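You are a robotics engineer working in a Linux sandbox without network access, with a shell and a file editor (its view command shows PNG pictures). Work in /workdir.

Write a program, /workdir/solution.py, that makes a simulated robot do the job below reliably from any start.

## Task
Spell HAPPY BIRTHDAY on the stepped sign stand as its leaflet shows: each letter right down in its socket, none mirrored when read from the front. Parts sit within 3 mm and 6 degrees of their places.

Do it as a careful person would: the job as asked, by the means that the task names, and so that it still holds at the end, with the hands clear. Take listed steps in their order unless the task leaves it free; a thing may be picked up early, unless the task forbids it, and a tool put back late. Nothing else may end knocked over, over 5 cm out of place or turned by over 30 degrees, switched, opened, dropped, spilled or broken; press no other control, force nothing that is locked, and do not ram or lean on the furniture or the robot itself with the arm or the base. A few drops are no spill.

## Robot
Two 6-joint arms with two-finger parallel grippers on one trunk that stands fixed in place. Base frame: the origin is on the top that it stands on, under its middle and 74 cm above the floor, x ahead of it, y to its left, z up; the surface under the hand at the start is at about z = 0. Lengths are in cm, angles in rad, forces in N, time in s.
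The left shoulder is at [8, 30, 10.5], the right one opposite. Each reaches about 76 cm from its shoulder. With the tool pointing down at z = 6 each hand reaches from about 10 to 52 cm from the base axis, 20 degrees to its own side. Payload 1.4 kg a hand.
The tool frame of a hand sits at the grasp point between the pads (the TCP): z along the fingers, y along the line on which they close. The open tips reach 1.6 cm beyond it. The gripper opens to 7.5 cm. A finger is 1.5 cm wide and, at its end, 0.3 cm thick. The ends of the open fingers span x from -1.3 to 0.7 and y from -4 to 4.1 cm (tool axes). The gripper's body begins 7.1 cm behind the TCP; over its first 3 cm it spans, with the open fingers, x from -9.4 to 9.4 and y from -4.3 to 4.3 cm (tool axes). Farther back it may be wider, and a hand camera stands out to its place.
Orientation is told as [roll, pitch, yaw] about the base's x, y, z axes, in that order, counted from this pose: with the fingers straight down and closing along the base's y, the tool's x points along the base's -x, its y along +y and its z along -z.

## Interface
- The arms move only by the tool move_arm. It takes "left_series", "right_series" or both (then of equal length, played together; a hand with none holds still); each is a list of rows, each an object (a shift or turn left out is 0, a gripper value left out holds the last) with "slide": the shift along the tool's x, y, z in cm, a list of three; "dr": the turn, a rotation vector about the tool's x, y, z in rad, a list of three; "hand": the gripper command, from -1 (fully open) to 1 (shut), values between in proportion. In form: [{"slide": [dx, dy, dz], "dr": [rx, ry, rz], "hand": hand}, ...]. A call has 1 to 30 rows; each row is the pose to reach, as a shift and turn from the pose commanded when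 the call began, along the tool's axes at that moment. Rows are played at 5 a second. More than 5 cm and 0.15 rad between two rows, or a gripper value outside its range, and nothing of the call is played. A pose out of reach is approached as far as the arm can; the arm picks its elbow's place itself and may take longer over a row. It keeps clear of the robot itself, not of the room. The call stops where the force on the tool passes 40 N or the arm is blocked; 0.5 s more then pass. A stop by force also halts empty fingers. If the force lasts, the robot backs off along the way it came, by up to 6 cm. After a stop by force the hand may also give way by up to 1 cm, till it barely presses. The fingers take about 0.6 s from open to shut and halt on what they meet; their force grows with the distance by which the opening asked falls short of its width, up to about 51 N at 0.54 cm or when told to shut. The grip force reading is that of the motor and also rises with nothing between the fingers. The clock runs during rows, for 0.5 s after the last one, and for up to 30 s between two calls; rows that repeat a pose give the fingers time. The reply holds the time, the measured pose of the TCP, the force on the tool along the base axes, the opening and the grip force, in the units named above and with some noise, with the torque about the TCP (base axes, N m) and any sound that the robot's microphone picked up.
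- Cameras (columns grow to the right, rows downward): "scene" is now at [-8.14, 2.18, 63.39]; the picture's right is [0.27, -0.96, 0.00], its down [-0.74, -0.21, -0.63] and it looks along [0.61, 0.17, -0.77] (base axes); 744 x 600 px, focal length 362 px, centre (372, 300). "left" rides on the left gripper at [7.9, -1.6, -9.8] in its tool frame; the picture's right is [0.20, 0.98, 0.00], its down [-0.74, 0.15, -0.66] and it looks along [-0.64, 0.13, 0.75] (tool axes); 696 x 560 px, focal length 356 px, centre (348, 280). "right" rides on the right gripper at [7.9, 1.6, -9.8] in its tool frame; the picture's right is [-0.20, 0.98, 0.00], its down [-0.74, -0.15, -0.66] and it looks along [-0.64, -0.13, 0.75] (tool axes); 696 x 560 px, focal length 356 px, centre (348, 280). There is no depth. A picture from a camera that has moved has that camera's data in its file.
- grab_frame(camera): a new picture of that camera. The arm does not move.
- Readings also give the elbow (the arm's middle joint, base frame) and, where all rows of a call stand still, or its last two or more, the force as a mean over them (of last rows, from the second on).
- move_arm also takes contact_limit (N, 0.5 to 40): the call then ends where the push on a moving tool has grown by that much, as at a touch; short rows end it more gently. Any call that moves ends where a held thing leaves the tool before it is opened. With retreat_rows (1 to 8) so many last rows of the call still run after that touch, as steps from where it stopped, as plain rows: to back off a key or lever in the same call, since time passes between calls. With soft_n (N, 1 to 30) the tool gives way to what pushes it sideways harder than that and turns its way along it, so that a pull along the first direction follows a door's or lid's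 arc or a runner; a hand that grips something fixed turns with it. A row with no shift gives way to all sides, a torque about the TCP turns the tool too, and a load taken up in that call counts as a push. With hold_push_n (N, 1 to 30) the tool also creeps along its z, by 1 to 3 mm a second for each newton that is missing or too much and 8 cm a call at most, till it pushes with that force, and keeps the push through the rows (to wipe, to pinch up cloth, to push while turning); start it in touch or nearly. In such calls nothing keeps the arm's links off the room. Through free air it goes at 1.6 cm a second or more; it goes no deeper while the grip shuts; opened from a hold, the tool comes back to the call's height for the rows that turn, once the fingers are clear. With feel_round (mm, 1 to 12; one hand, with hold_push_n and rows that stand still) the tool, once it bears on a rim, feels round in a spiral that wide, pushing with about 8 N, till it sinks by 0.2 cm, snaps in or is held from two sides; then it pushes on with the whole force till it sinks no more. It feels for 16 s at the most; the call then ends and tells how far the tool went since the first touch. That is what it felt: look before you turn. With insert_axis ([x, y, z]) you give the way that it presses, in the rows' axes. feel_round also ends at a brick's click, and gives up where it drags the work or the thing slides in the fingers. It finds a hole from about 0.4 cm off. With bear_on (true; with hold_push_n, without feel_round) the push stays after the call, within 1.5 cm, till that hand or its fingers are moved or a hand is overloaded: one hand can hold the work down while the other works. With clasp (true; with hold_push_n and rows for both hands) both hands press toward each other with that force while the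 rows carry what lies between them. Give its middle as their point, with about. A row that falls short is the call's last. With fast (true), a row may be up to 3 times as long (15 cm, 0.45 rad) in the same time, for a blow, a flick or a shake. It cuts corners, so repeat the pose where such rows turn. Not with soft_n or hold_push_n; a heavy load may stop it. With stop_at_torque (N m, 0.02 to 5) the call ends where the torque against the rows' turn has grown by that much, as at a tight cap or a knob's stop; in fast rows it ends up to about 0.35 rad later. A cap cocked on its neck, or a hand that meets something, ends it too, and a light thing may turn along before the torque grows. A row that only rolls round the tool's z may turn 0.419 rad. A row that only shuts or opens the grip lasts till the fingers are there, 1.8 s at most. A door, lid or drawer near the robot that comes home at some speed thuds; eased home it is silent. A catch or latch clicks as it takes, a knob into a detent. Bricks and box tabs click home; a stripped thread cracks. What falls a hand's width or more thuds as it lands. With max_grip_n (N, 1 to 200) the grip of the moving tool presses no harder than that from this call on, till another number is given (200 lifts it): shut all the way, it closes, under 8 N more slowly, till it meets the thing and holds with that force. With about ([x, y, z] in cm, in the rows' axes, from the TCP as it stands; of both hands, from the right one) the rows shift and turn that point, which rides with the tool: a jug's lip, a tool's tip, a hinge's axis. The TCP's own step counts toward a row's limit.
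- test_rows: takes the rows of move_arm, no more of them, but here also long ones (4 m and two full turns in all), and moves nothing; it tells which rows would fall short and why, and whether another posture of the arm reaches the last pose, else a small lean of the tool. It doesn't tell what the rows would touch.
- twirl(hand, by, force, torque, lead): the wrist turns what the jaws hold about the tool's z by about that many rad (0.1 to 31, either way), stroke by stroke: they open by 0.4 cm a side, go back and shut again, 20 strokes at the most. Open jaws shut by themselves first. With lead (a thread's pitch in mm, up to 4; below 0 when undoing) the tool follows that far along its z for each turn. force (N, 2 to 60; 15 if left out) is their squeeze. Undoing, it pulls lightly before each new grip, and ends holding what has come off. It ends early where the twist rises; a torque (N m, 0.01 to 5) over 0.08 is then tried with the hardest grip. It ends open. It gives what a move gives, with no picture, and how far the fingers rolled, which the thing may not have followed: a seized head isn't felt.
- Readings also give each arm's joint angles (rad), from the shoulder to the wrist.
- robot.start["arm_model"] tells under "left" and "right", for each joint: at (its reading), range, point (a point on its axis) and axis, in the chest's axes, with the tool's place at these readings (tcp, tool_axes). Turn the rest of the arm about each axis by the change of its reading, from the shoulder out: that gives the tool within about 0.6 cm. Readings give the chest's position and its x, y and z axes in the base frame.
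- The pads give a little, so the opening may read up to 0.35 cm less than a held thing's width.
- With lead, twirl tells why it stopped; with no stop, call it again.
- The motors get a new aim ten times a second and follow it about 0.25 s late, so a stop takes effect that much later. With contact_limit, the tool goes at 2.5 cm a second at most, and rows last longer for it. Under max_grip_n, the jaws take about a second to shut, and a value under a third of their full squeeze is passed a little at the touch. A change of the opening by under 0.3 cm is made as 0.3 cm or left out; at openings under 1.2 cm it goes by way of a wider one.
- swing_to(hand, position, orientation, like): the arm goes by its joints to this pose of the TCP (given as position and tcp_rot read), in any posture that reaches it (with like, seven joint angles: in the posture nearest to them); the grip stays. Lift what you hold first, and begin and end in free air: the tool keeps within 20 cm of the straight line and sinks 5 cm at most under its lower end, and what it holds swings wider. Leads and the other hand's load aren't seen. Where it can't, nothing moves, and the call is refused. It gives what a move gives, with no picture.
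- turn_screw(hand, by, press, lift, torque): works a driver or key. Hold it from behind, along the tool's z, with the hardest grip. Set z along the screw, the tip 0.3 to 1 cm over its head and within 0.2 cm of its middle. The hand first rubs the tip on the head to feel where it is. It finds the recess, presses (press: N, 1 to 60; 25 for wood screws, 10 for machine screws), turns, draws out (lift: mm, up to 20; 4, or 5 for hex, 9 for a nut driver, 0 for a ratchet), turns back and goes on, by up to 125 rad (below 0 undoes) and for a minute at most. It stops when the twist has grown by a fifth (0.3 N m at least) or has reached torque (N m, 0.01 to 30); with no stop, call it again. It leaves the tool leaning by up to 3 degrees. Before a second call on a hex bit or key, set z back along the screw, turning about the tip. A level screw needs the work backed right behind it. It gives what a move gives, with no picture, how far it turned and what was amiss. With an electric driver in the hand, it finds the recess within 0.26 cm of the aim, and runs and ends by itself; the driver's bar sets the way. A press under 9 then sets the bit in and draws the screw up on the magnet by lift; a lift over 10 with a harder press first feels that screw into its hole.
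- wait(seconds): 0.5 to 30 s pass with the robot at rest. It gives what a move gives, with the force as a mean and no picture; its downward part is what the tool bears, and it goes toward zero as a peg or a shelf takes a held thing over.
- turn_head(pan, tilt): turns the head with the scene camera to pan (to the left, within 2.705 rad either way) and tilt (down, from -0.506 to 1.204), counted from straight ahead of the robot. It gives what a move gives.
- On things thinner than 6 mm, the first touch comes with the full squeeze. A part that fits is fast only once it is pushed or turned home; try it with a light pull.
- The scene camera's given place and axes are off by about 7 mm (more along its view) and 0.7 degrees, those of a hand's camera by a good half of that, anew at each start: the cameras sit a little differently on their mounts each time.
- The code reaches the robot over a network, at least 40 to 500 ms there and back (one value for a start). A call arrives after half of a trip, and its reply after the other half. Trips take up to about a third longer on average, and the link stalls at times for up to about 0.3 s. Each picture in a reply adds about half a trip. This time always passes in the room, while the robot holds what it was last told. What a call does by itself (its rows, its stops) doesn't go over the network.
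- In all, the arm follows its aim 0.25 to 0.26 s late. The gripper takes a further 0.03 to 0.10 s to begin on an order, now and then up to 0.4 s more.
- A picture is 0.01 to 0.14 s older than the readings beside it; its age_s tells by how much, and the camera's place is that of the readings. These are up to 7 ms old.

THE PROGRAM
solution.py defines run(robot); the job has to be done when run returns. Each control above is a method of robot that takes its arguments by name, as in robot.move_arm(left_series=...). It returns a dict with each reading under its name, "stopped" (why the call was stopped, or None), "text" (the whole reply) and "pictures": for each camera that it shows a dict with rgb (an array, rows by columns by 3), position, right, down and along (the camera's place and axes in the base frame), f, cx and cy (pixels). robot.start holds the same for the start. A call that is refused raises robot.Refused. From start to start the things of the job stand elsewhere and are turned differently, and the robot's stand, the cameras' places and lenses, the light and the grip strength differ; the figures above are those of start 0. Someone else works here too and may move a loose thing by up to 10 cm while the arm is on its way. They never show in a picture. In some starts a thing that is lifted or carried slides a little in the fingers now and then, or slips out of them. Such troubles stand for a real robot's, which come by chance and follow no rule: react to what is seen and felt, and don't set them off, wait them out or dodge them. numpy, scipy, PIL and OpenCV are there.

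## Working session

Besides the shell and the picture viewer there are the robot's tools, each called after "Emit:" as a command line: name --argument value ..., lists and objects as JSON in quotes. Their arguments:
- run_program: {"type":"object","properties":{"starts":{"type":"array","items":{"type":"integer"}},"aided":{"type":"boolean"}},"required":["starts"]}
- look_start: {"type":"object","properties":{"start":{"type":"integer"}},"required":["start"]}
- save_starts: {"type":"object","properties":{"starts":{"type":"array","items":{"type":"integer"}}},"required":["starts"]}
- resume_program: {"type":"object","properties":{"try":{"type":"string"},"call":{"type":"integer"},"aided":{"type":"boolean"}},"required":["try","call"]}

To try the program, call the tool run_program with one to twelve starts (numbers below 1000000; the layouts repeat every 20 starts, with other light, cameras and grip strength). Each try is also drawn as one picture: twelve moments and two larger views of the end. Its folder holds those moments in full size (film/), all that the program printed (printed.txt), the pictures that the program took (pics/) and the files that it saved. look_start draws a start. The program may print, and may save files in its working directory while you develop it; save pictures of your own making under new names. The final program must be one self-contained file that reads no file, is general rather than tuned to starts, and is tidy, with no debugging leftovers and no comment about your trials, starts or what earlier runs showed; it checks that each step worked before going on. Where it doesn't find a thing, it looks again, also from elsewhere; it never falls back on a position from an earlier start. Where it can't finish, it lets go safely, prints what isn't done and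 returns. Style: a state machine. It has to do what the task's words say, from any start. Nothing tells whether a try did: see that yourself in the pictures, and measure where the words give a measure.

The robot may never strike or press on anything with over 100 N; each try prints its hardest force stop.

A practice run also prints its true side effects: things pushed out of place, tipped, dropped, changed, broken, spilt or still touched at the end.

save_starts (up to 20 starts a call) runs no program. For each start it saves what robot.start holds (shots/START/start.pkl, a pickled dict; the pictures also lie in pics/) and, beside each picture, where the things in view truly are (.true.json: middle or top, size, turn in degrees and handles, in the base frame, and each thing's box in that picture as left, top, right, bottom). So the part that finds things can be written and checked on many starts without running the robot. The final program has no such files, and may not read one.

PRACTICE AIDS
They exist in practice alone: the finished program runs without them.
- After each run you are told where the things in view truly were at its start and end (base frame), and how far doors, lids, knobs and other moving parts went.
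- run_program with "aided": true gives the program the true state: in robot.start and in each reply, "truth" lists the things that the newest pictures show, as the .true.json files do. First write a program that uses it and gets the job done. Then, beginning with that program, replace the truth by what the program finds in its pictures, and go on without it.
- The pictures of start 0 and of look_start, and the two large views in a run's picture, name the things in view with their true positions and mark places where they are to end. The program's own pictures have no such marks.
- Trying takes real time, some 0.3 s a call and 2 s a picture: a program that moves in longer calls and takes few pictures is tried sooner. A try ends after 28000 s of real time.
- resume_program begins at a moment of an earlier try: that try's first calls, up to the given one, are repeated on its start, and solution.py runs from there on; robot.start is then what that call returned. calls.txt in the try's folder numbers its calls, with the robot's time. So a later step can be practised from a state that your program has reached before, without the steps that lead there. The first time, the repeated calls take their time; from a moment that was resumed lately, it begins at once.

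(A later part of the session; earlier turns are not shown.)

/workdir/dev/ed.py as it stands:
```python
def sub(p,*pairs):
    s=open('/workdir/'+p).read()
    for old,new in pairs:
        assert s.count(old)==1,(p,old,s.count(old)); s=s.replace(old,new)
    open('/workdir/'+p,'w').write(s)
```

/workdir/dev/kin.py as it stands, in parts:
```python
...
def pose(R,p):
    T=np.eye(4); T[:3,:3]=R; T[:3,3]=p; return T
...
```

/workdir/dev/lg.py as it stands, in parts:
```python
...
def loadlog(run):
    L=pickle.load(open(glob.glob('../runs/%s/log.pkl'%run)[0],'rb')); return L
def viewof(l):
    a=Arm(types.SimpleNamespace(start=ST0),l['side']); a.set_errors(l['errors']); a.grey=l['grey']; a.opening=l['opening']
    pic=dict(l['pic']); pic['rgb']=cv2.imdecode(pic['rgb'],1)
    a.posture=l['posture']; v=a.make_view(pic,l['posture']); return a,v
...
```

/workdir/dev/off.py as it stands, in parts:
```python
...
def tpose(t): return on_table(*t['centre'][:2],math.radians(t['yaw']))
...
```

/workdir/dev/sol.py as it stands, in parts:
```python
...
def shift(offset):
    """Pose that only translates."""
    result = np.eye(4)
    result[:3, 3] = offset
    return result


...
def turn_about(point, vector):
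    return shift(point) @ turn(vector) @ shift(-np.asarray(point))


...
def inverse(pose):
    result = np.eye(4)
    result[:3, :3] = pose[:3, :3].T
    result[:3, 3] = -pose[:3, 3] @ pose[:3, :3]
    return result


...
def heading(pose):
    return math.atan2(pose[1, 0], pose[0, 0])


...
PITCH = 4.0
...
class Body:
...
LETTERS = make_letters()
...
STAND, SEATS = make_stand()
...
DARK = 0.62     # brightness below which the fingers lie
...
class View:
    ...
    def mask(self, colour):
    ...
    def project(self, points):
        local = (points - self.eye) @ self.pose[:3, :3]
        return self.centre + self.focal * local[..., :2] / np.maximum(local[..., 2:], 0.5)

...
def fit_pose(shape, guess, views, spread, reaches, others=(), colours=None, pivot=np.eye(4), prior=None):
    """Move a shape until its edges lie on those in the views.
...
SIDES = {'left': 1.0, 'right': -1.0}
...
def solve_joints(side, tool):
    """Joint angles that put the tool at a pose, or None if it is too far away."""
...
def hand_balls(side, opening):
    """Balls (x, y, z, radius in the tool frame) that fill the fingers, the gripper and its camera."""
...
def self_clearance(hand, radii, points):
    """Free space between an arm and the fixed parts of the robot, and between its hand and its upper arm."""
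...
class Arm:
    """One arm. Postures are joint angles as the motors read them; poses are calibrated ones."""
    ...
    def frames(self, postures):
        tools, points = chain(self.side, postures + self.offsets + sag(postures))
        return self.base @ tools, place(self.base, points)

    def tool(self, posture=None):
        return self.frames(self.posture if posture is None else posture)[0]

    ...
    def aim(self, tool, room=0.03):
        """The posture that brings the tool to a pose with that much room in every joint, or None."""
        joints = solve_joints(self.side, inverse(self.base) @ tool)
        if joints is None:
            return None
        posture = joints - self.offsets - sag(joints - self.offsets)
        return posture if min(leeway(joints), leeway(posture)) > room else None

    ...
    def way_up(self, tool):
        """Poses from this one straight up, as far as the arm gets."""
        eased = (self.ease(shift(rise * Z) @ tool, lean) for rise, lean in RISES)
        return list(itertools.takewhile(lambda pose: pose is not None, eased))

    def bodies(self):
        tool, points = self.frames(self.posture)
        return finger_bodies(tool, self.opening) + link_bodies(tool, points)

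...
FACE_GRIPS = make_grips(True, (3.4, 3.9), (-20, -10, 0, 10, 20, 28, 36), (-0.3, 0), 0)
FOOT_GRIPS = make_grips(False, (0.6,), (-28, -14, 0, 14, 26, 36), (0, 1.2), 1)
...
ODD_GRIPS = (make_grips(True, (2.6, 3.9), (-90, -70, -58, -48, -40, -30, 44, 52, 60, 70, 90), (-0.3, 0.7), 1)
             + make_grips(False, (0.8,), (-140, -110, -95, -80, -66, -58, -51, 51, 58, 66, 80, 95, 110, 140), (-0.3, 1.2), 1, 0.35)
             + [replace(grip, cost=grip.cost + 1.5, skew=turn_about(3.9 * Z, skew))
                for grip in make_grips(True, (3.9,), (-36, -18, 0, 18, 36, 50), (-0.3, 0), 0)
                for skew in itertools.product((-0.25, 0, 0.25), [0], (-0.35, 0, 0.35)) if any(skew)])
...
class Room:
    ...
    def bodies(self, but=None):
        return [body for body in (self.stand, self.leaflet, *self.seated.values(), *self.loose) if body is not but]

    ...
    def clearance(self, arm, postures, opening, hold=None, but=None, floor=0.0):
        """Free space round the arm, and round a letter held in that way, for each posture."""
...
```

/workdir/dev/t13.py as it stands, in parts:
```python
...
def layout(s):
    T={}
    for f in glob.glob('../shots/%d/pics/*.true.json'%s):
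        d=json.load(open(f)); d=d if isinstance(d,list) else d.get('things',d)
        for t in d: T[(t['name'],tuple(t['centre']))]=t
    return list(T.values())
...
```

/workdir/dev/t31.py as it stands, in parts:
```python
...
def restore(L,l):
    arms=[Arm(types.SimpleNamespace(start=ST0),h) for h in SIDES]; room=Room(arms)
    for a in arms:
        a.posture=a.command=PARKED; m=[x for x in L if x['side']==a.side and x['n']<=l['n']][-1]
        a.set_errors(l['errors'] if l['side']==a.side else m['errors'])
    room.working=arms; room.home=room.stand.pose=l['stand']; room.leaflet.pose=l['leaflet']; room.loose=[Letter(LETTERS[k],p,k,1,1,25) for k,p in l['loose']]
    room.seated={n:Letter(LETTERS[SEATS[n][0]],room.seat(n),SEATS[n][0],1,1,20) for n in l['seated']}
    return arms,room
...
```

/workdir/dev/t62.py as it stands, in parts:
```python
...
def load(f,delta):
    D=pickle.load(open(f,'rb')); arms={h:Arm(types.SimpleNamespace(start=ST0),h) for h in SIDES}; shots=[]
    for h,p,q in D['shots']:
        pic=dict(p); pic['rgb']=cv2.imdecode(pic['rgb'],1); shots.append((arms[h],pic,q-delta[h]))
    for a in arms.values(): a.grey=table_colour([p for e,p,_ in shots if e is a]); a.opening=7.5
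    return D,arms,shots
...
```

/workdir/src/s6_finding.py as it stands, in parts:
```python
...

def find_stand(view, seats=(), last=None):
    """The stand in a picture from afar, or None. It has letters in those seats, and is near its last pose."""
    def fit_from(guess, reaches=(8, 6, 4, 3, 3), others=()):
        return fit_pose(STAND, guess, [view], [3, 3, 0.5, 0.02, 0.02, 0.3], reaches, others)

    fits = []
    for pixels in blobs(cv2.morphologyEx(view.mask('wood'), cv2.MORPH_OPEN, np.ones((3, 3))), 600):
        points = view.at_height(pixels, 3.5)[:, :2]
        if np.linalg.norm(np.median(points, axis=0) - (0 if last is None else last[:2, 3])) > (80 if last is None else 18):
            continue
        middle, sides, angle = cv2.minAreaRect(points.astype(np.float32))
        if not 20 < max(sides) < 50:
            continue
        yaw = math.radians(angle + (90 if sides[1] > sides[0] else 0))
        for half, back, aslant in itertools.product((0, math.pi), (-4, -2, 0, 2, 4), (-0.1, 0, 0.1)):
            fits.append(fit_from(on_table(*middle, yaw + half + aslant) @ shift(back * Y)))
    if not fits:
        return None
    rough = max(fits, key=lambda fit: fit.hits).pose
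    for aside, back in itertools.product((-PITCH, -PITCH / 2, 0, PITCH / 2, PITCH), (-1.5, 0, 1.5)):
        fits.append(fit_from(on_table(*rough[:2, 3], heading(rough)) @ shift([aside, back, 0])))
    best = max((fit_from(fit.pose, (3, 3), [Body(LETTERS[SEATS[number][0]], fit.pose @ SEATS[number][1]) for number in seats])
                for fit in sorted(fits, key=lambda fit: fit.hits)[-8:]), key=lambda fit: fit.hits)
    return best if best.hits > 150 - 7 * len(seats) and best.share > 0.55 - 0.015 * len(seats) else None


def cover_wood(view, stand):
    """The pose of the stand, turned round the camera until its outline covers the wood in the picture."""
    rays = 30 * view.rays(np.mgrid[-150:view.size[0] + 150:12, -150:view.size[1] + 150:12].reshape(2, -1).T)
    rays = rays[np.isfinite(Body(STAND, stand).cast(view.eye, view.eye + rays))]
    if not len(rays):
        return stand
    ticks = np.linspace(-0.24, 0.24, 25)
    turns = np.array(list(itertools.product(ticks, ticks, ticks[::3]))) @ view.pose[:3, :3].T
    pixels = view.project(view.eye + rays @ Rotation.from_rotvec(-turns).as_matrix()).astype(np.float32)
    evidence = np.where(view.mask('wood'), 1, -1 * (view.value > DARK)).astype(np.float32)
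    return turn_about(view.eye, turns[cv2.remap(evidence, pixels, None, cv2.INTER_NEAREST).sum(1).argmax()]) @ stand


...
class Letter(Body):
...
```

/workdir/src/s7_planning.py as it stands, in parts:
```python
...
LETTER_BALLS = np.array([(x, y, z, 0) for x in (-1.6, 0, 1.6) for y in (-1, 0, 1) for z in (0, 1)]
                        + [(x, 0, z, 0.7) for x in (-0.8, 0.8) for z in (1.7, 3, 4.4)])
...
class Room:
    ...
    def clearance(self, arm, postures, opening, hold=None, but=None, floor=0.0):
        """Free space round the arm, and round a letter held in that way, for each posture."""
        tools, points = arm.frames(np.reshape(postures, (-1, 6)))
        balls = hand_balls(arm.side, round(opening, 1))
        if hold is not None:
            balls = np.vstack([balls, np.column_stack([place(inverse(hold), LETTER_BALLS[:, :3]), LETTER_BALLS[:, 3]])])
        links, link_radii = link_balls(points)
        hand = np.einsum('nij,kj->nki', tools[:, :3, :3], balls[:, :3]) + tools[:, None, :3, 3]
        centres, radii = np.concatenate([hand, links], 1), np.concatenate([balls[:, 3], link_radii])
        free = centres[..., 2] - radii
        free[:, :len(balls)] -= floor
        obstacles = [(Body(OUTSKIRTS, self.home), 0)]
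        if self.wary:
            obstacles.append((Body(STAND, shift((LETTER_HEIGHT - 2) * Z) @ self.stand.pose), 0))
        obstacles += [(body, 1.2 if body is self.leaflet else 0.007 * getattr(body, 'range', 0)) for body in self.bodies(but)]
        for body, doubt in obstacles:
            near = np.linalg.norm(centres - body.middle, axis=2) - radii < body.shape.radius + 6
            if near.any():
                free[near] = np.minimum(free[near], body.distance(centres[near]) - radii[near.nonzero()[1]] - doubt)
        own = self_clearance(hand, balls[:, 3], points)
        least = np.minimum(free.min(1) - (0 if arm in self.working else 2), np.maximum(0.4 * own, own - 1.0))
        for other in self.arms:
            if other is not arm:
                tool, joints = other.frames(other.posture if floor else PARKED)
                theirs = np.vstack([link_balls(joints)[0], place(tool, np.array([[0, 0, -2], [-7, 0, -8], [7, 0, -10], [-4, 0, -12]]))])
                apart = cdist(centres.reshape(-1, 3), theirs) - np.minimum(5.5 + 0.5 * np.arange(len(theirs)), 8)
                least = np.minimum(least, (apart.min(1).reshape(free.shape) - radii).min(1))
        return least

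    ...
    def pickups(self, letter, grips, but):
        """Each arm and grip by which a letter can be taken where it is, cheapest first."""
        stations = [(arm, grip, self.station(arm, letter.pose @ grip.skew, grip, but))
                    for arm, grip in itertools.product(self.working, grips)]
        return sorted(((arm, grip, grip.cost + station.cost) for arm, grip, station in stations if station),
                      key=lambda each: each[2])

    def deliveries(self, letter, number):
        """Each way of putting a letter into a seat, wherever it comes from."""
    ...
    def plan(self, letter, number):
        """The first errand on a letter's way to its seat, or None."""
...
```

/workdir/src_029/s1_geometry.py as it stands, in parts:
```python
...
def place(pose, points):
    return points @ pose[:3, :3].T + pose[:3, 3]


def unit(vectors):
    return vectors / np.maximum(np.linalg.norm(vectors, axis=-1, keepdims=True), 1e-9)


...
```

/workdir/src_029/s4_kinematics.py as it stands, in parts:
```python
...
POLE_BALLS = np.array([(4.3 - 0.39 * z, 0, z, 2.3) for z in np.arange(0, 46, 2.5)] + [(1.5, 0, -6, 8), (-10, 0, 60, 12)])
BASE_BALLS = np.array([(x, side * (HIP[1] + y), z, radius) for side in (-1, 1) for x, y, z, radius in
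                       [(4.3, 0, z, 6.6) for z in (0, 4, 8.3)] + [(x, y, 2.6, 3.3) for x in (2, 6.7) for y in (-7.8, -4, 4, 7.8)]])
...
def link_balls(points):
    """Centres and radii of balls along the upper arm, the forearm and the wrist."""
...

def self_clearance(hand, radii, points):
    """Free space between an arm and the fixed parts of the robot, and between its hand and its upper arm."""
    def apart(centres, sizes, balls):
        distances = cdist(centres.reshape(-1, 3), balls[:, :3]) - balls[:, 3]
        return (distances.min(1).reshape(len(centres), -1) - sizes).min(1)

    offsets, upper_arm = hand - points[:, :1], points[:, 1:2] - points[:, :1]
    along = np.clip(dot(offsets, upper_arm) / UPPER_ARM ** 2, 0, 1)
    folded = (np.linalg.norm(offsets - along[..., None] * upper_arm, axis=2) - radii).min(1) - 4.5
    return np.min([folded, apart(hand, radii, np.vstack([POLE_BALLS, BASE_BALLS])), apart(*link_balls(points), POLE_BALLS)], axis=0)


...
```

```bash
cd /workdir/dev; grep -E "errand" ../runs/019_start205/notes.txt | cut -c1-120; cat > t65.py <<'EOF'
from t31 import *
L=loadlog('030_start305'); l=L[-1]; arms,room=restore(L,l); print([(x.kind,x.pose[:3,3],heading(x.pose)) for x in room.loose], room.stand.pose[:3,3], arms[0].errors)
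L2=loadlog('019_start205'); l2=[x for x in L2 if x['errand'] and x['errand'][0]=='A']; 
for x in l2[::4]: print(x['n'],x['state'],x['errand'][5][:3,3],x['errand'][1],x['errand'][4],x['errand'][2][:3].round(2).tolist(),x['posture'])
l=[x for x in L if any(k=='A' and p[0,3]<15 for k,p in x['loose'])][-1]; arms,room=restore(L,l)
A=[x for x in room.loose if x.kind=='A'][0]; arm=arms[0]
G=FACE_GRIPS+FOOT_GRIPS+ODD_GRIPS
for i,g in enumerate(G):
    t=A.pose@g.skew@g.hold; way=arm.way_up(t); j=solve_joints('left',inverse(arm.base)@t)
    if len(way)>=1:
        P=np.array([arm.aim(x) for x in way]); tools,pts=arm.frames(P); b=hand_balls('left',g.wide); hand=np.einsum('nij,kj->nki', tools[:, :3, :3], b[:, :3]) + tools[:, None, :3, 3]
        print(i,len(way),P[0],room.clearance(arm,P,g.wide,but=A).round(1),self_clearance(hand,b[:,3],pts).round(1))
    elif i<28 and j is not None: print(i,'lim',j)
EOF
python t65.py | head -120
```

```text
[63] errand 0 H left 10 0 0.002 0.527
[94] errand 1 A left 9 1 1.875 0.999
[123] errand 2 P left 3 2 0.402 0.428
[150] errand 3 P right 13 3 0.459 0.551
[187] errand 4 Y left 10 4 0.402 0.991
[220] errand 5 B left 4 5 0.056 0.349
[255] errand 6 I left 17 6 0.954 0.292
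[285] errand 7 R left 17 7 1.354 0.596
[319] errand 8 T left 24 8 1.354 0.987
[350] errand 9 H left 16 9 1.453 0.98
[385] errand 10 D left 16 10 1.453 0.406
[416] errand 11 A left 36 None 6.373 0.997
[427] errand 11 A left 35 None 6.535 0.997
[436] errand 11 A left 29 None 6.915 0.997
[462] errand 11 A left 17 11 1.354 0.997
[500] errand 12 Y left 3 12 0.402 0.981
[('Y', array([34.494, 47.534,  0.137]), 2.3087162621852904)] [33.203 15.97   0.   ] [ 0.004  0.002 -0.002  0.052  0.018  0.057  0.12   0.091  0.085  0.    -0.001 -0.004 -0.604 -0.102 -0.318  0.004 -0.016]
97 pick [ 22.01  -12.022  -0.026] left 1 [[1.0, -0.0, 0.0, 0.3], [-0.0, -1.0, 0.0, -0.0], [0.0, 0.0, -1.0, 3.4]] [1.132 0.782 0.798 1.382 1.529 0.475]
123 let_go [36.494 20.033  6.   ] left 1 [[1.0, -0.0, 0.0, 0.3], [-0.0, -1.0, 0.0, -0.0], [0.0, 0.0, -1.0, 3.4]] [ 0.409  0.256  1.385  1.421  1.55  -1.176]
448 pick [12.092 39.513  0.14 ] left None [[-0.0, 1.0, -0.0, 0.0], [0.97, 0.0, 0.24, -0.35], [0.24, 0.0, -0.97, 2.04]] [-0.355 -0.325  2.578  1.002  1.75  -0.94 ]
467 pick [20.479 38.868  0.147] left 11 [[-0.98, 0.0, 0.17, -0.3], [0.0, 1.0, 0.0, 0.0], [-0.17, 0.0, -0.98, 3.85]] [-0.601 -0.361  2.16   1.223  1.725  1.085]
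500 let_go [31.153  5.852  1.4  ] left 11 [[-0.98, 0.0, 0.17, -0.3], [0.0, 1.0, 0.0, 0.0], [-0.17, 0.0, -0.98, 3.85]] [ 0.761  0.284  1.51   1.152  1.418 -0.824]
0 6 [-1.013  0.002  2.309  1.133  1.547 -0.009] [-0.3 -0.2 -0.1 -0.   0.1  0.2] [-0.7 -0.5 -0.3 -0.1  0.1  0.4]
1 6 [-1.005 -0.186  2.398  1.057  1.554 -0.001] [-0.7 -0.6 -0.5 -0.3 -0.2  0. ] [-1.8 -1.5 -1.1 -0.8 -0.4  0. ]
2 6 [-0.995 -0.384  2.488  0.99   1.564  0.008] [-1.2 -1.  -0.8 -0.6 -0.5 -0.2] [-3.  -2.5 -2.1 -1.6 -1.1 -0.5]
3 6 [-0.981 -0.596  2.577  0.937  1.577  0.019] [-1.5 -1.4 -1.2 -1.  -0.8 -0.5] [-3.8 -3.5 -3.1 -2.5 -2.  -1.3]
4 6 [-0.958 -0.824  2.663  0.904  1.597  0.035] [-1.8 -1.5 -1.5 -1.3 -1.1 -0.8] [-4.5 -3.9 -3.8 -3.4 -2.9 -2.1]
5 6 [-0.929 -1.022  2.728  0.899  1.623  0.054] [-2.  -1.9 -1.6 -1.5 -1.4 -1.1] [-5.  -4.7 -4.1 -3.7 -3.4 -2.8]
6 6 [-0.879 -1.235  2.787  0.918  1.666  0.085] [-2.1 -2.  -1.9 -1.7 -1.4 -1.3] [-5.2 -4.9 -4.8 -4.3 -3.6 -3.3]
7 lim [-0.679 -1.314  2.812  1.33   1.704 -2.787]
8 lim [-0.86  -1.052  2.742  1.292  1.614 -2.95 ]
9 lim [-0.927 -0.805  2.661  1.297  1.581 -3.013]
10 lim [-0.961 -0.577  2.573  1.33   1.565 -3.046]
11 lim [-0.981 -0.366  2.483  1.383  1.555 -3.068]
12 lim [-0.992 -0.207  2.411  1.436  1.55  -3.08 ]
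13 lim [-1.    -0.054  2.339  1.495  1.547 -3.09 ]
14 6 [-1.012 -0.008  2.296  1.156  1.547 -0.009] [-0.3 -0.2 -0.1  0.   0.1  0.2] [-0.6 -0.4 -0.2  0.   0.2  0.5]
15 6 [-1.005 -0.194  2.383  1.08   1.554 -0.001] [-0.7 -0.5 -0.4 -0.2 -0.1  0.1] [-1.7 -1.3 -1.  -0.6 -0.3  0.2]
16 6 [-0.995 -0.391  2.471  1.013  1.564  0.008] [-1.1 -0.9 -0.8 -0.6 -0.4 -0.1] [-2.8 -2.4 -1.9 -1.4 -0.9 -0.4]
17 6 [-0.98  -0.6    2.559  0.959  1.577  0.02 ] [-1.5 -1.3 -1.2 -0.9 -0.7 -0.4] [-3.7 -3.3 -2.9 -2.3 -1.7 -1. ]
18 6 [-0.958 -0.825  2.644  0.925  1.597  0.036] [-1.7 -1.5 -1.5 -1.3 -1.  -0.7] [-4.3 -3.8 -3.6 -3.2 -2.6 -1.8]
19 6 [-0.928 -1.018  2.708  0.916  1.623  0.055] [-2.  -1.8 -1.5 -1.4 -1.3 -1. ] [-4.9 -4.5 -3.7 -3.6 -3.2 -2.5]
20 6 [-0.878 -1.226  2.767  0.929  1.667  0.085] [-2.  -2.  -1.8 -1.6 -1.4 -1.2] [-4.9 -4.9 -4.6 -4.  -3.5 -3.1]
21 lim [-0.677 -1.302  2.792  1.339  1.704 -2.786]
22 lim [-0.859 -1.047  2.721  1.308  1.614 -2.949]
23 lim [-0.926 -0.805  2.641  1.317  1.581 -3.012]
24 lim [-0.96  -0.581  2.555  1.353  1.565 -3.046]
25 lim [-0.981 -0.373  2.467  1.406  1.555 -3.067]
26 lim [-0.992 -0.215  2.396  1.459  1.55  -3.08 ]
27 lim [-1.    -0.064  2.326  1.517  1.547 -3.09 ]
28 6 [-1.811 -0.141  2.561  1.011  1.217  0.706] [-1.  -0.9 -0.5 -0.1  0.3  0.9] [-2.5 -2.2 -1.3 -0.3  0.7  1.9]
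29 6 [-1.619 -0.385  2.608  0.995  1.361  0.943] [-1.  -0.7 -0.4 -0.   0.3  0.9] [-2.4 -1.7 -0.9 -0.   0.8  1.9]
30 6 [-1.331 -0.546  2.632  1.004  1.567  1.242] [-0.8 -0.5 -0.3  0.   0.3  0.7] [-2.  -1.3 -0.7  0.1  0.7  1.7]
31 6 [-0.971 -0.566  2.616  1.066  1.807  1.606] [-0.5 -0.3 -0.1  0.1  0.4  0.7] [-1.3 -0.8 -0.3  0.2  0.9  1.7]
32 6 [-0.676 -0.45   2.583  1.147  1.978  1.938] [-0.3 -0.2 -0.1  0.1  0.5  0.9] [-0.7 -0.4 -0.2  0.4  1.1  1.9]
34 6 [-0.228 -0.06   2.51   1.026  1.875 -0.734] [0.1 0.1 0.1 0.3 0.6 1.3] [0.3 0.2 0.3 0.8 1.5 2.3]
35 6 [-0.389 -0.311  2.573  0.991  1.746 -0.942] [0.1 0.1 0.1 0.3 0.5 1. ] [0.2 0.1 0.2 0.6 1.3 2. ]
36 6 [-0.638 -0.505  2.617  0.985  1.559 -1.206] [-0.1 -0.   0.1  0.2  0.5  0.7] [-0.2 -0.   0.2  0.6  1.1  1.7]
37 6 [-0.978 -0.583  2.623  1.034  1.32  -1.544] [-0.3 -0.1  0.   0.2  0.4  0.6] [-0.8 -0.4  0.1  0.6  1.1  1.5]
38 6 [-1.289 -0.514  2.607  1.108  1.125 -1.88 ] [-0.6 -0.3 -0.   0.2  0.5  0.6] [-1.4 -0.7 -0.1  0.6  1.2  1.5]
42 1 [-1.028  0.65   1.992  1.45   1.532 -0.03 ] [-2.1] [0.4]
43 6 [-1.025  0.506  2.06   1.37   1.535 -0.026] [-0.6  0.2  0.4  0.3  0.2  0.2] [0.4 0.6 1.1 0.8 0.5 0.5]
44 6 [-1.023  0.372  2.125  1.299  1.538 -0.021] [0.2 0.2 0.4 0.4 0.2 0.2] [0.4 0.6 1.  0.9 0.6 0.4]
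45 6 [-1.019  0.197  2.212  1.211  1.542 -0.016] [0.2 0.2 0.2 0.2 0.3 0.2] [0.4 0.4 0.5 0.6 0.7 0.6]
51 6 [ 1.937  1.196  2.764  0.702  1.698 -0.069] [-11.8 -10.5  -9.3  -8.   -6.8  -5.3] [-7.5 -8.  -7.7 -7.3 -7.9 -7.7]
52 6 [ 1.932  0.575  2.956  0.776  1.69  -0.12 ] [-5.2 -3.9 -3.1 -3.  -3.2 -3.1] [-7.7 -8.1 -7.7 -7.4 -8.  -7.8]
53 6 [ 1.909  0.176  3.012  0.945  1.697 -0.153] [-3.2 -3.  -3.2 -3.2 -3.1 -3.2] [-7.9 -7.4 -8.  -7.9 -7.9 -8. ]
65 2 [-1.025  0.473  2.046  1.417  1.535 -0.025] [0.2 0.4] [0.6 1.1]
66 6 [-1.022  0.34   2.106  1.349  1.538 -0.021] [0.2 0.4 0.4 0.2 0.2 0.2] [0.6 1.  0.9 0.6 0.6 0.5]
67 6 [-1.018  0.168  2.186  1.266  1.542 -0.015] [0.2 0.2 0.2 0.3 0.2 0.1] [0.4 0.5 0.6 0.7 0.6 0.3]
68 6 [-0.731 -1.456  2.791  1.014  1.785  0.179] [-2.2 -2.  -1.8 -1.7 -1.5 -1.2] [-5.4 -4.9 -4.6 -4.3 -3.8 -3. ]
73 6 [ 1.934  1.122  2.802  0.738  1.702 -0.069] [-10.5  -9.2  -8.   -6.7  -5.5  -4. ] [-8.  -7.7 -7.3 -7.9 -7.8 -7.1]
74 6 [ 1.929  0.456  2.967  0.885  1.692 -0.121] [-3.9 -3.1 -3.  -3.2 -3.2 -3.2] [-8.1 -7.6 -7.4 -8.  -7.9 -7.9]
75 6 [ 1.894 -0.061  3.005  1.147  1.705 -0.168] [-3.  -3.2 -3.2 -3.1 -3.1 -3.2] [-7.4 -8.  -7.9 -7.6 -7.8 -8. ]
76 6 [ 1.821 -0.499  2.985  1.419  1.737 -0.244] [-3.1 -3.1 -3.1 -3.1 -3.1 -3.1] [-7.8 -7.8 -7.8 -7.8 -7.9 -7.8]
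87 5 [-2.04   0.915  2.239  1.289  0.976  0.076] [-10.3  -9.   -7.8  -6.5  -5.3] [-2.5 -2.6 -2.6 -2.6 -2.3]
88 6 [-2.028  0.64   2.343  1.174  1.016  0.231] [-5.2 -3.9 -2.7 -1.4 -0.6 -0.3] [-2.8 -2.6 -2.4 -2.2 -1.5 -0.8]
89 6 [-2.007  0.478  2.399  1.119  1.045  0.321] [-3.9 -2.6 -1.4 -0.7 -0.4 -0.1] [-2.7 -2.6 -2.4 -1.8 -0.9 -0.3]
90 6 [-1.98   0.334  2.446  1.079  1.074  0.402] [-2.6 -1.3 -0.9 -0.6 -0.2  0.1] [-2.5 -2.5 -2.3 -1.5 -0.5  0.4]
101 4 [-0.039  0.954  2.167  1.353  2.093 -0.166] [-10.3  -9.   -7.8  -6.1] [ 0.4 -0.  -0.3 -1.3]
102 6 [-0.047  0.693  2.269  1.232  2.057 -0.308] [-5.2 -3.9 -4.9 -3.9 -3.9 -4. ] [ 0.6  0.3  0.2  0.1  0.  -1.8]
103 6 [-0.064  0.538  2.327  1.171  2.031 -0.39 ] [-4.4 -3.6 -3.6 -3.6 -3.4 -2.2] [0.5 0.3 0.4 0.6 0.6 0.7]
104 6 [-0.087  0.4    2.376  1.124  2.005 -0.463] [-3.2 -3.2 -3.  -2.  -1.2  0.3] [0.5 0.2 0.3 0.9 1.2 1.4]
112 6 [-0.949  0.261  2.17   1.292  1.5   -0.391] [ 0.2  0.2  0.2  0.2  0.1 -0. ] [ 0.4  0.4  0.4  0.5  0.1 -0. ]
113 6 [-1.129  0.288  2.165  1.297  1.403 -0.254] [-0.  -0.  -0.  -0.1 -0.1 -0.2] [-0.1 -0.1 -0.1 -0.2 -0.4 -0.5]
114 6 [-1.311  0.286  2.195  1.28   1.307 -0.118] [-0.1  0.1  0.1  0.1 -0.1 -0.3] [-0.2  0.1  0.2  0.3 -0.3 -0.6]
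115 6 [-0.838  0.266  2.176  1.283  1.636 -0.156] [-0.1 -0.1 -0.1 -0.  -0.2 -0.2] [-0.1 -0.2 -0.1 -0.1 -0.4 -0.5]
116 6 [-1.202  0.249  2.192  1.273  1.442  0.119] [-0.1  0.1  0.3  0.7  0.8  0.4] [-0.2  0.2  0.8  1.7  1.8  1.1]
117 6 [-0.733  0.315  2.168  1.302  1.769  0.079] [0.2 0.1 0.1 0.1 0.1 0.1] [0.4 0.4 0.3 0.3 0.2 0.3]
118 6 [-0.913  0.3    2.154  1.308  1.673  0.216] [-0.   0.2  0.5  1.   0.9  0.8] [-0.   0.5  1.3  2.   1.9  1.8]
119 6 [-1.091  0.256  2.176  1.294  1.577  0.355] [-0.1  0.1  0.4  0.9  1.8  2.1] [-0.3  0.2  1.   1.9  2.8  3.1]
120 6 [-1.033 -0.034  2.308  1.158  1.429 -0.44 ] [-0.3 -0.3 -0.2 -0.1  0.   0.1] [-0.8 -0.6 -0.4 -0.2  0.1  0.4]
121 6 [-1.181 -0.021  2.313  1.15   1.367 -0.248] [-0.7 -0.6 -0.5 -0.4 -0.3 -0.1] [-1.6 -1.4 -1.2 -0.9 -0.7 -0.3]
122 6 [-1.332 -0.037  2.343  1.133  1.307 -0.057] [-0.3 -0.2 -0.2 -0.   0.1  0.2] [-0.8 -0.6 -0.4 -0.1  0.1  0.5]
123 6 [-0.862 -0.051  2.321  1.138  1.609 -0.199] [-0.7 -0.6 -0.5 -0.4 -0.3 -0.1] [-1.7 -1.5 -1.2 -0.9 -0.6 -0.3]
124 6 [-1.16  -0.067  2.332  1.134  1.488  0.185] [-0.   0.1  0.3  0.7  1.   1.3] [-0.1  0.2  0.8  1.6  2.   2.3]
125 6 [-0.695  0.     2.317  1.152  1.786  0.04 ] [-0.6 -0.5 -0.4 -0.3 -0.2 -0.1] [-1.4 -1.2 -1.  -0.7 -0.5 -0.2]
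126 6 [-0.844  0.     2.298  1.165  1.726  0.232] [0.1 0.2 0.4 0.5 0.6 0.7] [0.2 0.6 1.  1.2 1.4 1.7]
127 6 [-0.99  -0.028  2.304  1.168  1.665  0.426] [-0.1  0.1  0.3  0.9  1.9  2.5] [-0.3  0.1  0.9  1.9  2.9  3.5]
128 6 [-1.155 -0.341  2.454  1.046  1.326 -0.511] [-1.  -0.9 -0.7 -0.5 -0.4 -0.2] [-2.6 -2.2 -1.8 -1.3 -0.9 -0.4]
129 6 [-1.247 -0.357  2.471  1.025  1.32  -0.249] [-1.6 -1.4 -1.2 -1.  -0.8 -0.5] [-4.  -3.5 -3.  -2.4 -1.9 -1.3]
130 6 [-1.339 -0.392  2.498  1.01   1.319  0.013] [-0.7 -0.6 -0.5 -0.3 -0.1  0.1] [-1.9 -1.5 -1.1 -0.7 -0.3  0.3]
131 6 [-0.907 -0.394  2.474  1.015  1.563 -0.254] [-1.6 -1.4 -1.2 -0.9 -0.7 -0.5] [-3.9 -3.4 -2.9 -2.3 -1.8 -1.1]
132 6 [-1.082 -0.404  2.478  1.018  1.565  0.271] [-0.   0.1  0.3  0.5  0.7  1.2] [-0.   0.3  0.8  1.3  1.7  2.2]
133 6 [-0.659 -0.345  2.475  1.024  1.802 -0.001] [-1.6 -1.4 -1.2 -1.  -0.8 -0.5] [-4.  -3.5 -3.  -2.4 -1.9 -1.3]
134 6 [-0.752 -0.321  2.452  1.042  1.799  0.261] [-0.5 -0.3 -0.2 -0.   0.1  0.3] [-1.1 -0.8 -0.5 -0.1  0.3  0.8]
135 6 [-0.842 -0.314  2.44   1.067  1.791  0.525] [-0.   0.1  0.4  0.8  1.8  2.7] [-0.1  0.2  0.9  1.8  2.8  3.7]
136 6 [-1.351 -0.648  2.597  0.984  1.163 -0.632] [-2.  -1.6 -1.3 -1.1 -0.9 -0.7] [-5.  -4.  -3.3 -2.8 -2.3 -1.6]
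137 6 [-1.343 -0.73   2.627  0.945  1.248 -0.265] [-2.2 -2.3 -2.1 -1.8 -1.5 -1.1] [-5.5 -5.7 -5.2 -4.5 -3.8 -2.9]
138 6 [-1.315 -0.794  2.647  0.935  1.359  0.106] [-0.7 -0.6 -0.5 -0.4 -0.2  0. ] [-1.8 -1.6 -1.4 -1.  -0.6  0. ]
139 6 [-1.002 -0.772  2.624  0.937  1.474 -0.339] [-2.2 -2.  -1.9 -1.6 -1.3 -1. ] [-5.6 -5.1 -4.7 -4.1 -3.4 -2.5]
140 6 [-0.925 -0.759  2.619  0.951  1.707  0.404] [-0.1  0.   0.2  0.3  0.5  0.8] [-0.4  0.1  0.4  0.8  1.2  1.8]
141 6 [-0.623 -0.736  2.631  0.941  1.815 -0.046] [-2.3 -2.5 -2.2 -1.9 -1.6 -1.2] [-5.8 -6.2 -5.6 -4.7 -4.  -3. ]
142 6 [-0.608 -0.664  2.606  0.964  1.912  0.32 ] [-1.1 -1.  -0.9 -0.7 -0.5 -0.3] [-2.8 -2.4 -2.2 -1.7 -1.3 -0.7]
143 6 [-0.612 -0.579  2.572  1.015  1.982  0.684] [0.  0.2 0.4 0.7 1.1 1.7] [0.  0.5 1.1 1.7 2.1 2.7]
144 6 [-1.699 -0.893  2.722  1.025  0.891 -0.89 ] [-2.5 -2.6 -2.5 -2.2 -1.8 -1.3] [-6.2 -6.5 -6.2 -5.4 -4.4 -3.2]
145 6 [-1.532 -1.143  2.766  0.959  1.104 -0.334] [-2.4 -2.3 -2.1 -2.1 -2.2 -2. ] [-6.  -5.7 -5.2 -5.3 -5.6 -4.9]
146 6 [-1.174 -1.255  2.775  0.944  1.499  0.273] [-1.2 -0.8 -0.5 -0.3 -0.   0.1] [-3.  -2.  -1.3 -0.7 -0.1  0.3]
147 6 [-1.251 -1.172  2.756  0.948  1.256 -0.517] [-2.7 -2.9 -2.6 -2.2 -1.8 -1.5] [-6.9 -7.1 -6.6 -5.5 -4.4 -3.8]
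148 6 [-0.566 -1.078  2.738  0.983  2.012  0.678] [-0.9 -0.6 -0.3 -0.   0.1  0.3] [-2.2 -1.4 -0.7 -0.1  0.3  0.9]
149 6 [-0.595 -1.193  2.768  0.94   1.821 -0.105] [-2.9 -3.  -2.7 -2.3 -2.5 -2.1] [-7.2 -7.5 -6.8 -5.7 -6.1 -5.1]
150 6 [-0.34  -1.007  2.744  0.982  2.123  0.469] [-1.6 -1.7 -1.6 -1.5 -1.2 -1. ] [-3.9 -4.1 -4.1 -3.6 -3.  -2.4]
151 6 [-0.249 -0.744  2.686  1.064  2.258  0.99 ] [-0.3 -0.2 -0.1  0.   0.1  0.2] [-0.9 -0.4 -0.2  0.1  0.1  0.5]
152 5 [-2.125 -0.87   2.794  1.204  0.628 -1.382] [-2.7 -2.6 -2.4 -2.7 -2.7] [-6.8 -6.5 -5.9 -6.7 -6.8]
153 6 [-1.939 -1.41   2.841  1.124  0.802 -0.612] [-2.5 -2.5 -2.3 -2.5 -2.1 -2.2] [-6.2 -6.3 -5.8 -6.2 -5.2 -5.5]
155 6 [-1.813 -1.348  2.823  1.119  0.813 -0.972] [-2.7 -2.7 -2.5 -2.7 -2.7 -2.4] [-6.8 -6.7 -6.2 -6.7 -6.7 -5.9]
156 6 [-0.016 -1.087  2.797  1.18   2.404  1.243] [-1.3 -1.2 -1.  -0.7 -0.5 -0.3] [-3.3 -3.1 -2.6 -1.7 -1.3 -0.7]
158 6 [ 0.089 -1.143  2.821  1.154  2.418  0.853] [-2.1 -2.1 -1.9 -1.9 -1.9 -1.8] [-5.4 -5.2 -4.6 -4.7 -4.8 -4.5]
159 5 [ 0.122 -0.665  2.753  1.215  2.472  1.461] [-0.7 -0.8 -0.7 -0.4 -0.4] [-1.9 -1.9 -1.6 -1.1 -1. ]
162 1 [ 0.762 -1.059  2.895  1.439  2.145 -0.892] [-2.1] [-5.2]
164 3 [ 0.553 -0.795  2.871  1.291  2.117 -1.159] [-1.9 -2.  -2.1] [-4.7 -5.1 -5.3]
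166 1 [ 0.78  -0.828  2.907  1.435  2.081 -1.329] [-2.5] [-6.2]
167 5 [ 0.482 -0.478  2.832  1.209  2.101 -1.255] [-1.9 -1.8 -1.9 -2.1 -1.9] [-4.7 -4.6 -4.7 -5.3 -4.8]
168 4 [-1.981 -0.81   2.754  1.266  1.155  1.826] [-2.3 -2.1 -1.9 -1.7] [-5.9 -5.3 -4.9 -4.3]
172 5 [-0.209 -1.019  2.759  1.241  1.845 -2.015] [-2.1 -2.3 -1.9 -1.9 -1.7] [-5.2 -5.7 -4.7 -4.7 -4.2]
175 4 [ 0.004 -0.667  2.723  1.231  1.941 -1.786] [-1.8 -1.8 -1.6 -1.7] [-4.5 -4.6 -4.  -4.3]
```

```bash
cd /workdir/dev; cat > t66.py <<'EOF'
from t31 import *
from t13 import layout
for s in range(20):
    st=pickle.load(open('../shots/%d/start.pkl'%s,'rb'))
    T=[t for t in layout(s) if t['name']=='birthday sign stand'][0]
    fs=[f for f in sorted(glob.glob('cal/*.pkl')) if int(f.split('start')[1][:-4])%20==s and '029_start305' not in f]
    out=[]
    for f in fs[:3]:
        D=pickle.load(open(f,'rb')); out.append(((D['stand']-tpose(T))[:2,3].round(1).tolist(),(D['rough']-tpose(T))[:2,3].round(1).tolist()))
    e=D['errors'] if fs else {}
    a=[Arm(types.SimpleNamespace(start=st),h) for h in SIDES]
    print(s,[ (x.posture-np.delete(st[x.side+'_joint angles'],2)).round(3).tolist()[:3] for x in a][0],out,[e[h][[0,1,2,12,13]].round(3).tolist() for h in e if e[h] is not None])
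EOF
python t66.py
```

```text
0 [-0.001, 0.0, -0.001] [([0.7, -0.1], [-0.8, -1.2]), ([0.7, -0.1], [-0.7, 1.3]), ([0.6, -0.0], [-0.5, -0.4])] [[0.003, -0.004, -0.001, 0.007, -0.145], [0.003, -0.003, -0.004, -0.007, 0.145]]
1 [-0.001, -0.001, 0.001] [([-0.4, -0.3], [-1.5, -0.3]), ([-0.3, -0.3], [-1.5, -0.3]), ([-0.3, -0.4], [1.7, -0.6])] [[-0.006, 0.005, -0.001, 0.105, 0.205], [-0.005, -0.005, -0.0, -0.105, -0.205]]
2 [0.001, -0.001, -0.0] [([-0.0, 0.3], [0.4, 0.7]), ([-0.1, 0.2], [-0.1, 1.3]), ([-0.1, 0.2], [0.2, -0.0])] [[-0.007, 0.001, 0.008, 1.088, 0.296], [-0.003, 0.001, -0.006, -1.088, -0.296]]
3 [-0.001, 0.0, -0.0] [([0.7, 0.2], [-0.5, -0.3]), ([0.7, 0.1], [-0.0, -0.1]), ([0.8, 0.2], [1.5, -1.1])] [[-0.002, -0.001, 0.002, 0.792, 0.219], [0.001, -0.006, -0.005, -0.792, -0.219]]
4 [0.0, -0.001, 0.001] [([-1.4, 0.3], [1.4, 0.6]), ([-1.4, 0.3], [1.4, 0.6]), ([-1.4, 0.3], [0.8, 1.1])] [[-0.003, 0.005, 0.003, -0.153, 0.174], [-0.003, -0.007, 0.004, 0.153, -0.174]]
5 [0.001, -0.001, -0.0] [([-1.9, -0.2], [-0.2, 0.9]), ([-2.0, -0.2], [0.2, -0.3])] [[0.002, -0.004, 0.003, -0.531, -0.258], [0.0, 0.005, -0.009, 0.531, 0.258]]
6 [-0.0, 0.001, -0.001] [([0.0, -0.2], [1.6, -0.6]), ([-0.0, -0.2], [1.4, -1.0]), ([0.1, -0.2], [-1.1, 0.7])] [[-0.003, -0.001, -0.005, -0.888, 0.37], [-0.007, -0.01, -0.005, 0.888, -0.37]]
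7 [0.0, -0.001, 0.001] [([0.2, -0.3], [-0.8, -0.1]), ([0.2, -0.3], [-1.0, -1.1]), ([0.2, -0.3], [-0.7, 1.4])] [[-0.003, -0.0, 0.001, 0.77, -0.056], [-0.0, -0.008, -0.001, -0.77, 0.056]]
8 [0.001, 0.001, -0.002] [([0.8, -0.4], [-0.5, -0.6]), ([0.7, -0.3], [0.4, -0.7]), ([0.8, -0.4], [2.4, -0.5])] [[0.003, 0.006, -0.007, 0.085, -0.177], [0.003, -0.002, 0.003, -0.085, 0.177]]
9 [0.0, 0.001, -0.001] [([0.0, 0.0], [0.4, -0.8]), ([0.0, 0.2], [-0.6, 1.3]), ([-0.0, 0.1], [0.2, -0.3])] [[-0.001, 0.006, 0.0, 0.051, 0.088], [-0.0, -0.003, -0.001, -0.051, -0.088]]
10 [0.0, -0.002, 0.001] [([-0.0, -0.5], [-0.1, -0.7]), ([-0.0, -0.5], [-1.2, 0.0]), ([-0.1, -0.4], [0.1, -0.1])] [[0.004, 0.003, -0.009, -0.825, 0.055], [0.001, -0.002, -0.001, 0.825, -0.055]]
11 [0.0, -0.001, 0.001] [([-0.5, 0.1], [-1.5, 0.5]), ([-0.5, 0.0], [0.2, -0.7]), ([-0.6, 0.0], [0.2, -0.7])] [[0.003, -0.01, 0.004, 0.055, 0.134], [0.003, -0.001, 0.002, -0.055, -0.134]]
12 [0.0, -0.0, -0.001] [([1.0, -0.1], [0.4, -0.5]), ([0.9, -0.1], [0.1, -0.1]), ([0.9, 0.0], [-0.1, 0.0])] [[0.001, -0.002, -0.003, -0.21, -0.092], [-0.0, -0.007, -0.006, 0.21, 0.092]]
13 [-0.001, 0.001, -0.0] [([-0.1, -0.6], [0.4, 1.2])] [[-0.002, -0.013, 0.002, 0.116, 0.199], [-0.002, -0.006, -0.003, -0.116, -0.199]]
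14 [-0.001, -0.002, 0.002] [([0.1, -0.0], [-0.7, -0.2]), ([0.1, -0.0], [0.3, -1.3])] [[-0.006, -0.002, -0.004, -0.345, 0.123], [-0.007, -0.003, -0.005, 0.345, -0.123]]
15 [0.001, 0.001, -0.001] [] []
16 [0.0, 0.001, -0.001] [] []
17 [-0.0, -0.0, 0.001] [] []
18 [0.0, 0.0, 0.0] [] []
19 [-0.0, -0.001, -0.0] [] []
```

```bash
cd /workdir/dev; cat > t67.py <<'EOF'
from t31 import *
L=loadlog('030_start305')
for l in [x for x in L if any(k=='A' and p[0,3]<15 for k,p in x['loose'])][-7::2]:
    arms,room=restore(L,l)
    A=[x for x in room.loose if x.kind=='A'][0]; arm=arms[0]
    G=FACE_GRIPS+FOOT_GRIPS+ODD_GRIPS
    P=room.pickups(A,G,A); print(l['n'],A.pose[:3,3],[(G.index(g),round(c,1)) for a,g,c in P],len(room.deliveries(A,11)))
    e=room.plan(A,11); print(e and (G.index(e.grip),e.cost,e.target[:2,3]))
EOF
python t67.py; python - <<'EOF'
from ed import sub
sub('src/s4_kinematics.py',
("""def self_clearance(hand, radii, points):""","""def self_clearance(hand, radii, points, base):"""),
("""    return np.min([folded, apart(hand, radii, np.vstack([POLE_BALLS, BASE_BALLS])), apart(*link_balls(points), POLE_BALLS)], axis=0)
""","""    fixed = np.vstack([POLE_BALLS, place_balls(base, BASE_BALLS)])
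    return np.min([folded, apart(hand, radii, fixed), apart(*link_balls(points), POLE_BALLS)], axis=0)
"""))
sub('src/s1_geometry.py',
("""def unit(vectors):""","""def place_balls(pose, balls):
    return np.column_stack([place(pose, balls[:, :3]), balls[:, 3]])


def unit(vectors):"""))
sub('src/s7_planning.py',
("np.column_stack([place(inverse(hold), LETTER_BALLS[:, :3]), LETTER_BALLS[:, 3]])","place_balls(inverse(hold), LETTER_BALLS)"),
("self_clearance(hand, balls[:, 3], points)","self_clearance(hand, balls[:, 3], points, arm.base)"))
EOF
python build.py; python t67.py; cat t40.py
```

```text
380 [11.97  39.872  0.026] [] 44
None
391 [11.97  39.872  0.026] [] 44
None
400 [11.97  39.872  0.026] [] 44
None
414 [11.97  39.872  0.026] [] 44
None
380 [11.97  39.872  0.026] [(36, np.float64(2.3)), (143, np.float64(2.7)), (35, np.float64(2.7)), (135, np.float64(2.9)), (132, np.float64(3.1)), (126, np.float64(3.3)), (124, np.float64(3.4)), (127, np.float64(3.7)), (118, np.float64(4.2)), (119, np.float64(4.3))] 44
(143, np.float64(5.636655388907513), array([  9.313, -17.176]))
391 [11.97  39.872  0.026] [(36, np.float64(2.3)), (35, np.float64(2.6)), (143, np.float64(2.7)), (135, np.float64(2.9)), (34, np.float64(3.0)), (132, np.float64(3.1)), (126, np.float64(3.3)), (124, np.float64(3.4)), (127, np.float64(3.7)), (118, np.float64(4.2)), (119, np.float64(4.3))] 44
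(143, np.float64(5.636655388907513), array([  9.313, -17.176]))
400 [11.97  39.872  0.026] [(36, np.float64(2.3)), (35, np.float64(2.6)), (143, np.float64(2.7)), (135, np.float64(2.9)), (34, np.float64(3.0)), (132, np.float64(3.1)), (126, np.float64(3.3)), (124, np.float64(3.4)), (127, np.float64(3.7)), (118, np.float64(4.2)), (119, np.float64(4.3))] 44
(143, np.float64(5.636655388907513), array([  9.313, -17.176]))
414 [11.97  39.872  0.026] [(36, np.float64(2.3)), (35, np.float64(2.6)), (143, np.float64(2.7)), (135, np.float64(2.9)), (34, np.float64(3.0)), (132, np.float64(3.1)), (126, np.float64(3.3)), (124, np.float64(3.4)), (127, np.float64(3.7)), (118, np.float64(4.2)), (119, np.float64(4.3))] 44
(143, np.float64(5.637399064077321), array([  9.313, -17.176]))
from t31 import *
from t13 import setup
import time
ALL=FACE_GRIPS+FOOT_GRIPS+ODD_GRIPS
def chain_plan(room,letter,n,steps=5):
    out=[]
    for k in range(steps):
        e=room.plan(letter,n) or room.make_room(letter.middle,but=letter)
        if not e: out.append('!!!'); return out,False
        e.letter.pose=room.stand.pose@e.target
        out.append('%s%s%s%d:%.1f'%('' if e.letter is letter else 'clear'+e.letter.kind,'~' if e.seat is None else '',e.arm.side[0],ALL.index(e.grip),e.cost)+('' if e.letter.upright else 'L')+('t' if e.tilt[2,2]<.999 else ''))
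        if e.seat is not None: return out,True
    return out,False
if __name__=='__main__':
  print(len(FACE_GRIPS),len(FOOT_GRIPS),len(ODD_GRIPS))
  for run,kinds in (('019_start201','D'),('019_start204','A')):
    L=loadlog(run); l=L[-1]; arms,room=restore(L,l)
    for x in room.loose:
        if x.kind in kinds: t0=time.time(); print(run,x.kind,chain_plan(room,x,len(room.seated)),time.time()-t0)
  for s in range(20):
    arms,room=setup(s); out=[]; t0=time.time()
    for n,(kind,seat) in enumerate(SEATS):
        c=[l for l in room.loose if l.kind==kind]
        if c:
            e=cheapest(room.plan(l,n) for l in c); letter=e.letter if e else c[0]
            o,ok=chain_plan(room,letter,n); room.loose.remove(letter)
            if len(o)>1 or not ok or float(o[0].split(':')[1])>3: out.append(kind+'('+' '.join(o)+')')
        else: out.append(kind+'?')
        room.seated[n]=Letter(LETTERS[kind],room.seat(n),kind,1,1,20)
    print(s,' '.join(out),round(time.time()-t0),flush=True)
```

```bash
cd /workdir/dev; python - <<'EOF'
from ed import sub
sub('src/s6_finding.py',
("""    rays = 30 * view.rays(np.mgrid[-150:view.size[0] + 150:12, -150:view.size[1] + 150:12].reshape(2, -1).T)
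""","""    def cover(vectors):
        pixels = view.project(view.eye + rays @ Rotation.from_rotvec(-vectors).as_matrix())
        return cv2.remap(evidence, pixels.astype(np.float32), None, cv2.INTER_NEAREST).sum(1)

    evidence = np.where(view.mask('wood'), 1, -1 * (view.value > DARK)).astype(np.float32)
    rays = 30 * view.rays(np.mgrid[-150:view.size[0] + 150:12, -150:view.size[1] + 150:12].reshape(2, -1).T)
"""),
("""    pixels = view.project(view.eye + rays @ Rotation.from_rotvec(-turns).as_matrix()).astype(np.float32)
    evidence = np.where(view.mask('wood'), 1, -1 * (view.value > DARK)).astype(np.float32)
    return turn_about(view.eye, turns[cv2.remap(evidence, pixels, None, cv2.INTER_NEAREST).sum(1).argmax()]) @ stand
""","""    covers = np.concatenate([cover(batch) for batch in np.array_split(turns, 100)])
    return turn_about(view.eye, turns[covers.argmax()]) @ stand
"""),
("""def find_stand(view, seats=(), last=None):
    \"\"\"The stand in a picture from afar, or None. It has letters in those seats, and is near its last pose.\"\"\"
    def fit_from(guess, reaches=(8, 6, 4, 3, 3), others=()):
        return fit_pose(STAND, guess, [view], [3, 3, 0.5, 0.02, 0.02, 0.3], reaches, others)
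""","""def letters_in(stand, seats):
    return [Body(LETTERS[SEATS[number][0]], stand @ SEATS[number][1]) for number in seats]


def find_stand(view, seats=(), last=None):
    \"\"\"The stand in a picture from afar, or None. It has letters in those seats, and is near its last pose.\"\"\"
    def fit_from(guess, reaches=(8, 6, 4, 3, 3), others=()):
        return fit_pose(STAND, guess, [view], [3, 3, 0.5, 0.02, 0.02, 0.3], reaches, others)
"""),
("""fit_from(fit.pose, (3, 3), [Body(LETTERS[SEATS[number][0]], fit.pose @ SEATS[number][1]) for number in seats])
""","""fit_from(fit.pose, (3, 3), letters_in(fit.pose, seats))
"""),
("""def cover_wood(""","""def fits_along(view, stand, seats, others):
    \"\"\"Fits of the stand at a pose, and then shifted by whole sockets, where most of its edges agree as well.\"\"\"
    poses = (stand @ shift(count * PITCH * X) for count in (0, -1, 1, -2, 2))
    return [fit_pose(STAND, pose, [view], [0.1, 0.1, 0.1, 0.003, 0.003, 0.005], (3, 3), letters_in(pose, seats) + others)
            for pose in poses]


def cover_wood("""))
EOF
python build.py; cat > t68.py <<'EOF'
from t31 import *
import time
R=[]
for run in sys.argv[1:]:
    L=loadlog(run)
    for l in L:
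        if l['state'] in ('carry','insert') and l['errand'] and l['errand'][4] is not None and l['hold'] is not None:
            arms,room=restore(L,l); a,v=viewof(l); v.screens.append(Letter(LETTERS[l['errand'][0]],a.tool()@inverse(l['hold'])))
            fit=fit_pose(STAND, room.stand.pose, [v], [0.3, 0.3, 0.3, 0.004, 0.004, 0.01], (8, 6, 4, 4), room.bodies(but=room.stand), pivot=SEATS[l['errand'][4]][1])
            t=time.time(); F=fits_along(v,fit.pose,room.seated,room.loose); 
            R.append((l['state']=='carry',l['errand'][4],*[f.hits for f in F],F[0].sought))
R=np.array(R); print(len(R),time.time()-t)
for st in (1,0):
    r=R[R[:,0]==st]; m=r[:,3:7].max(1)
    print('carry' if st else 'insert',len(r),'false: worst alias-true',np.sort(m-r[:,2])[-8:],np.sort(m/np.maximum(r[:,2],1))[-8:])
    for k in (3,4): print(' detect',np.mean(r[:,2]>1.08*r[:,k]+10),np.mean(r[:,2]>1.05*r[:,k]+6))
EOF
python t68.py 029_start30{0,1,2,3,4,6,7,8,9} 030_start31{1,2,6,7,8}
```

```text
398 0.03623151779174805
carry 183 false: worst alias-true [-1 -1 -1 -1  0  0  0  1] [0.989 0.989 0.99  0.99  1.    1.    1.    1.008]
 detect 0.6174863387978142 0.6502732240437158
 detect 1.0 1.0
insert 215 false: worst alias-true [2 2 4 4 4 5 6 8] [1.039 1.042 1.093 1.105 1.114 1.122 1.182 1.205]
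 detect 0.5813953488372093 0.641860465116279
 detect 0.3581395348837209 0.6046511627906976
```

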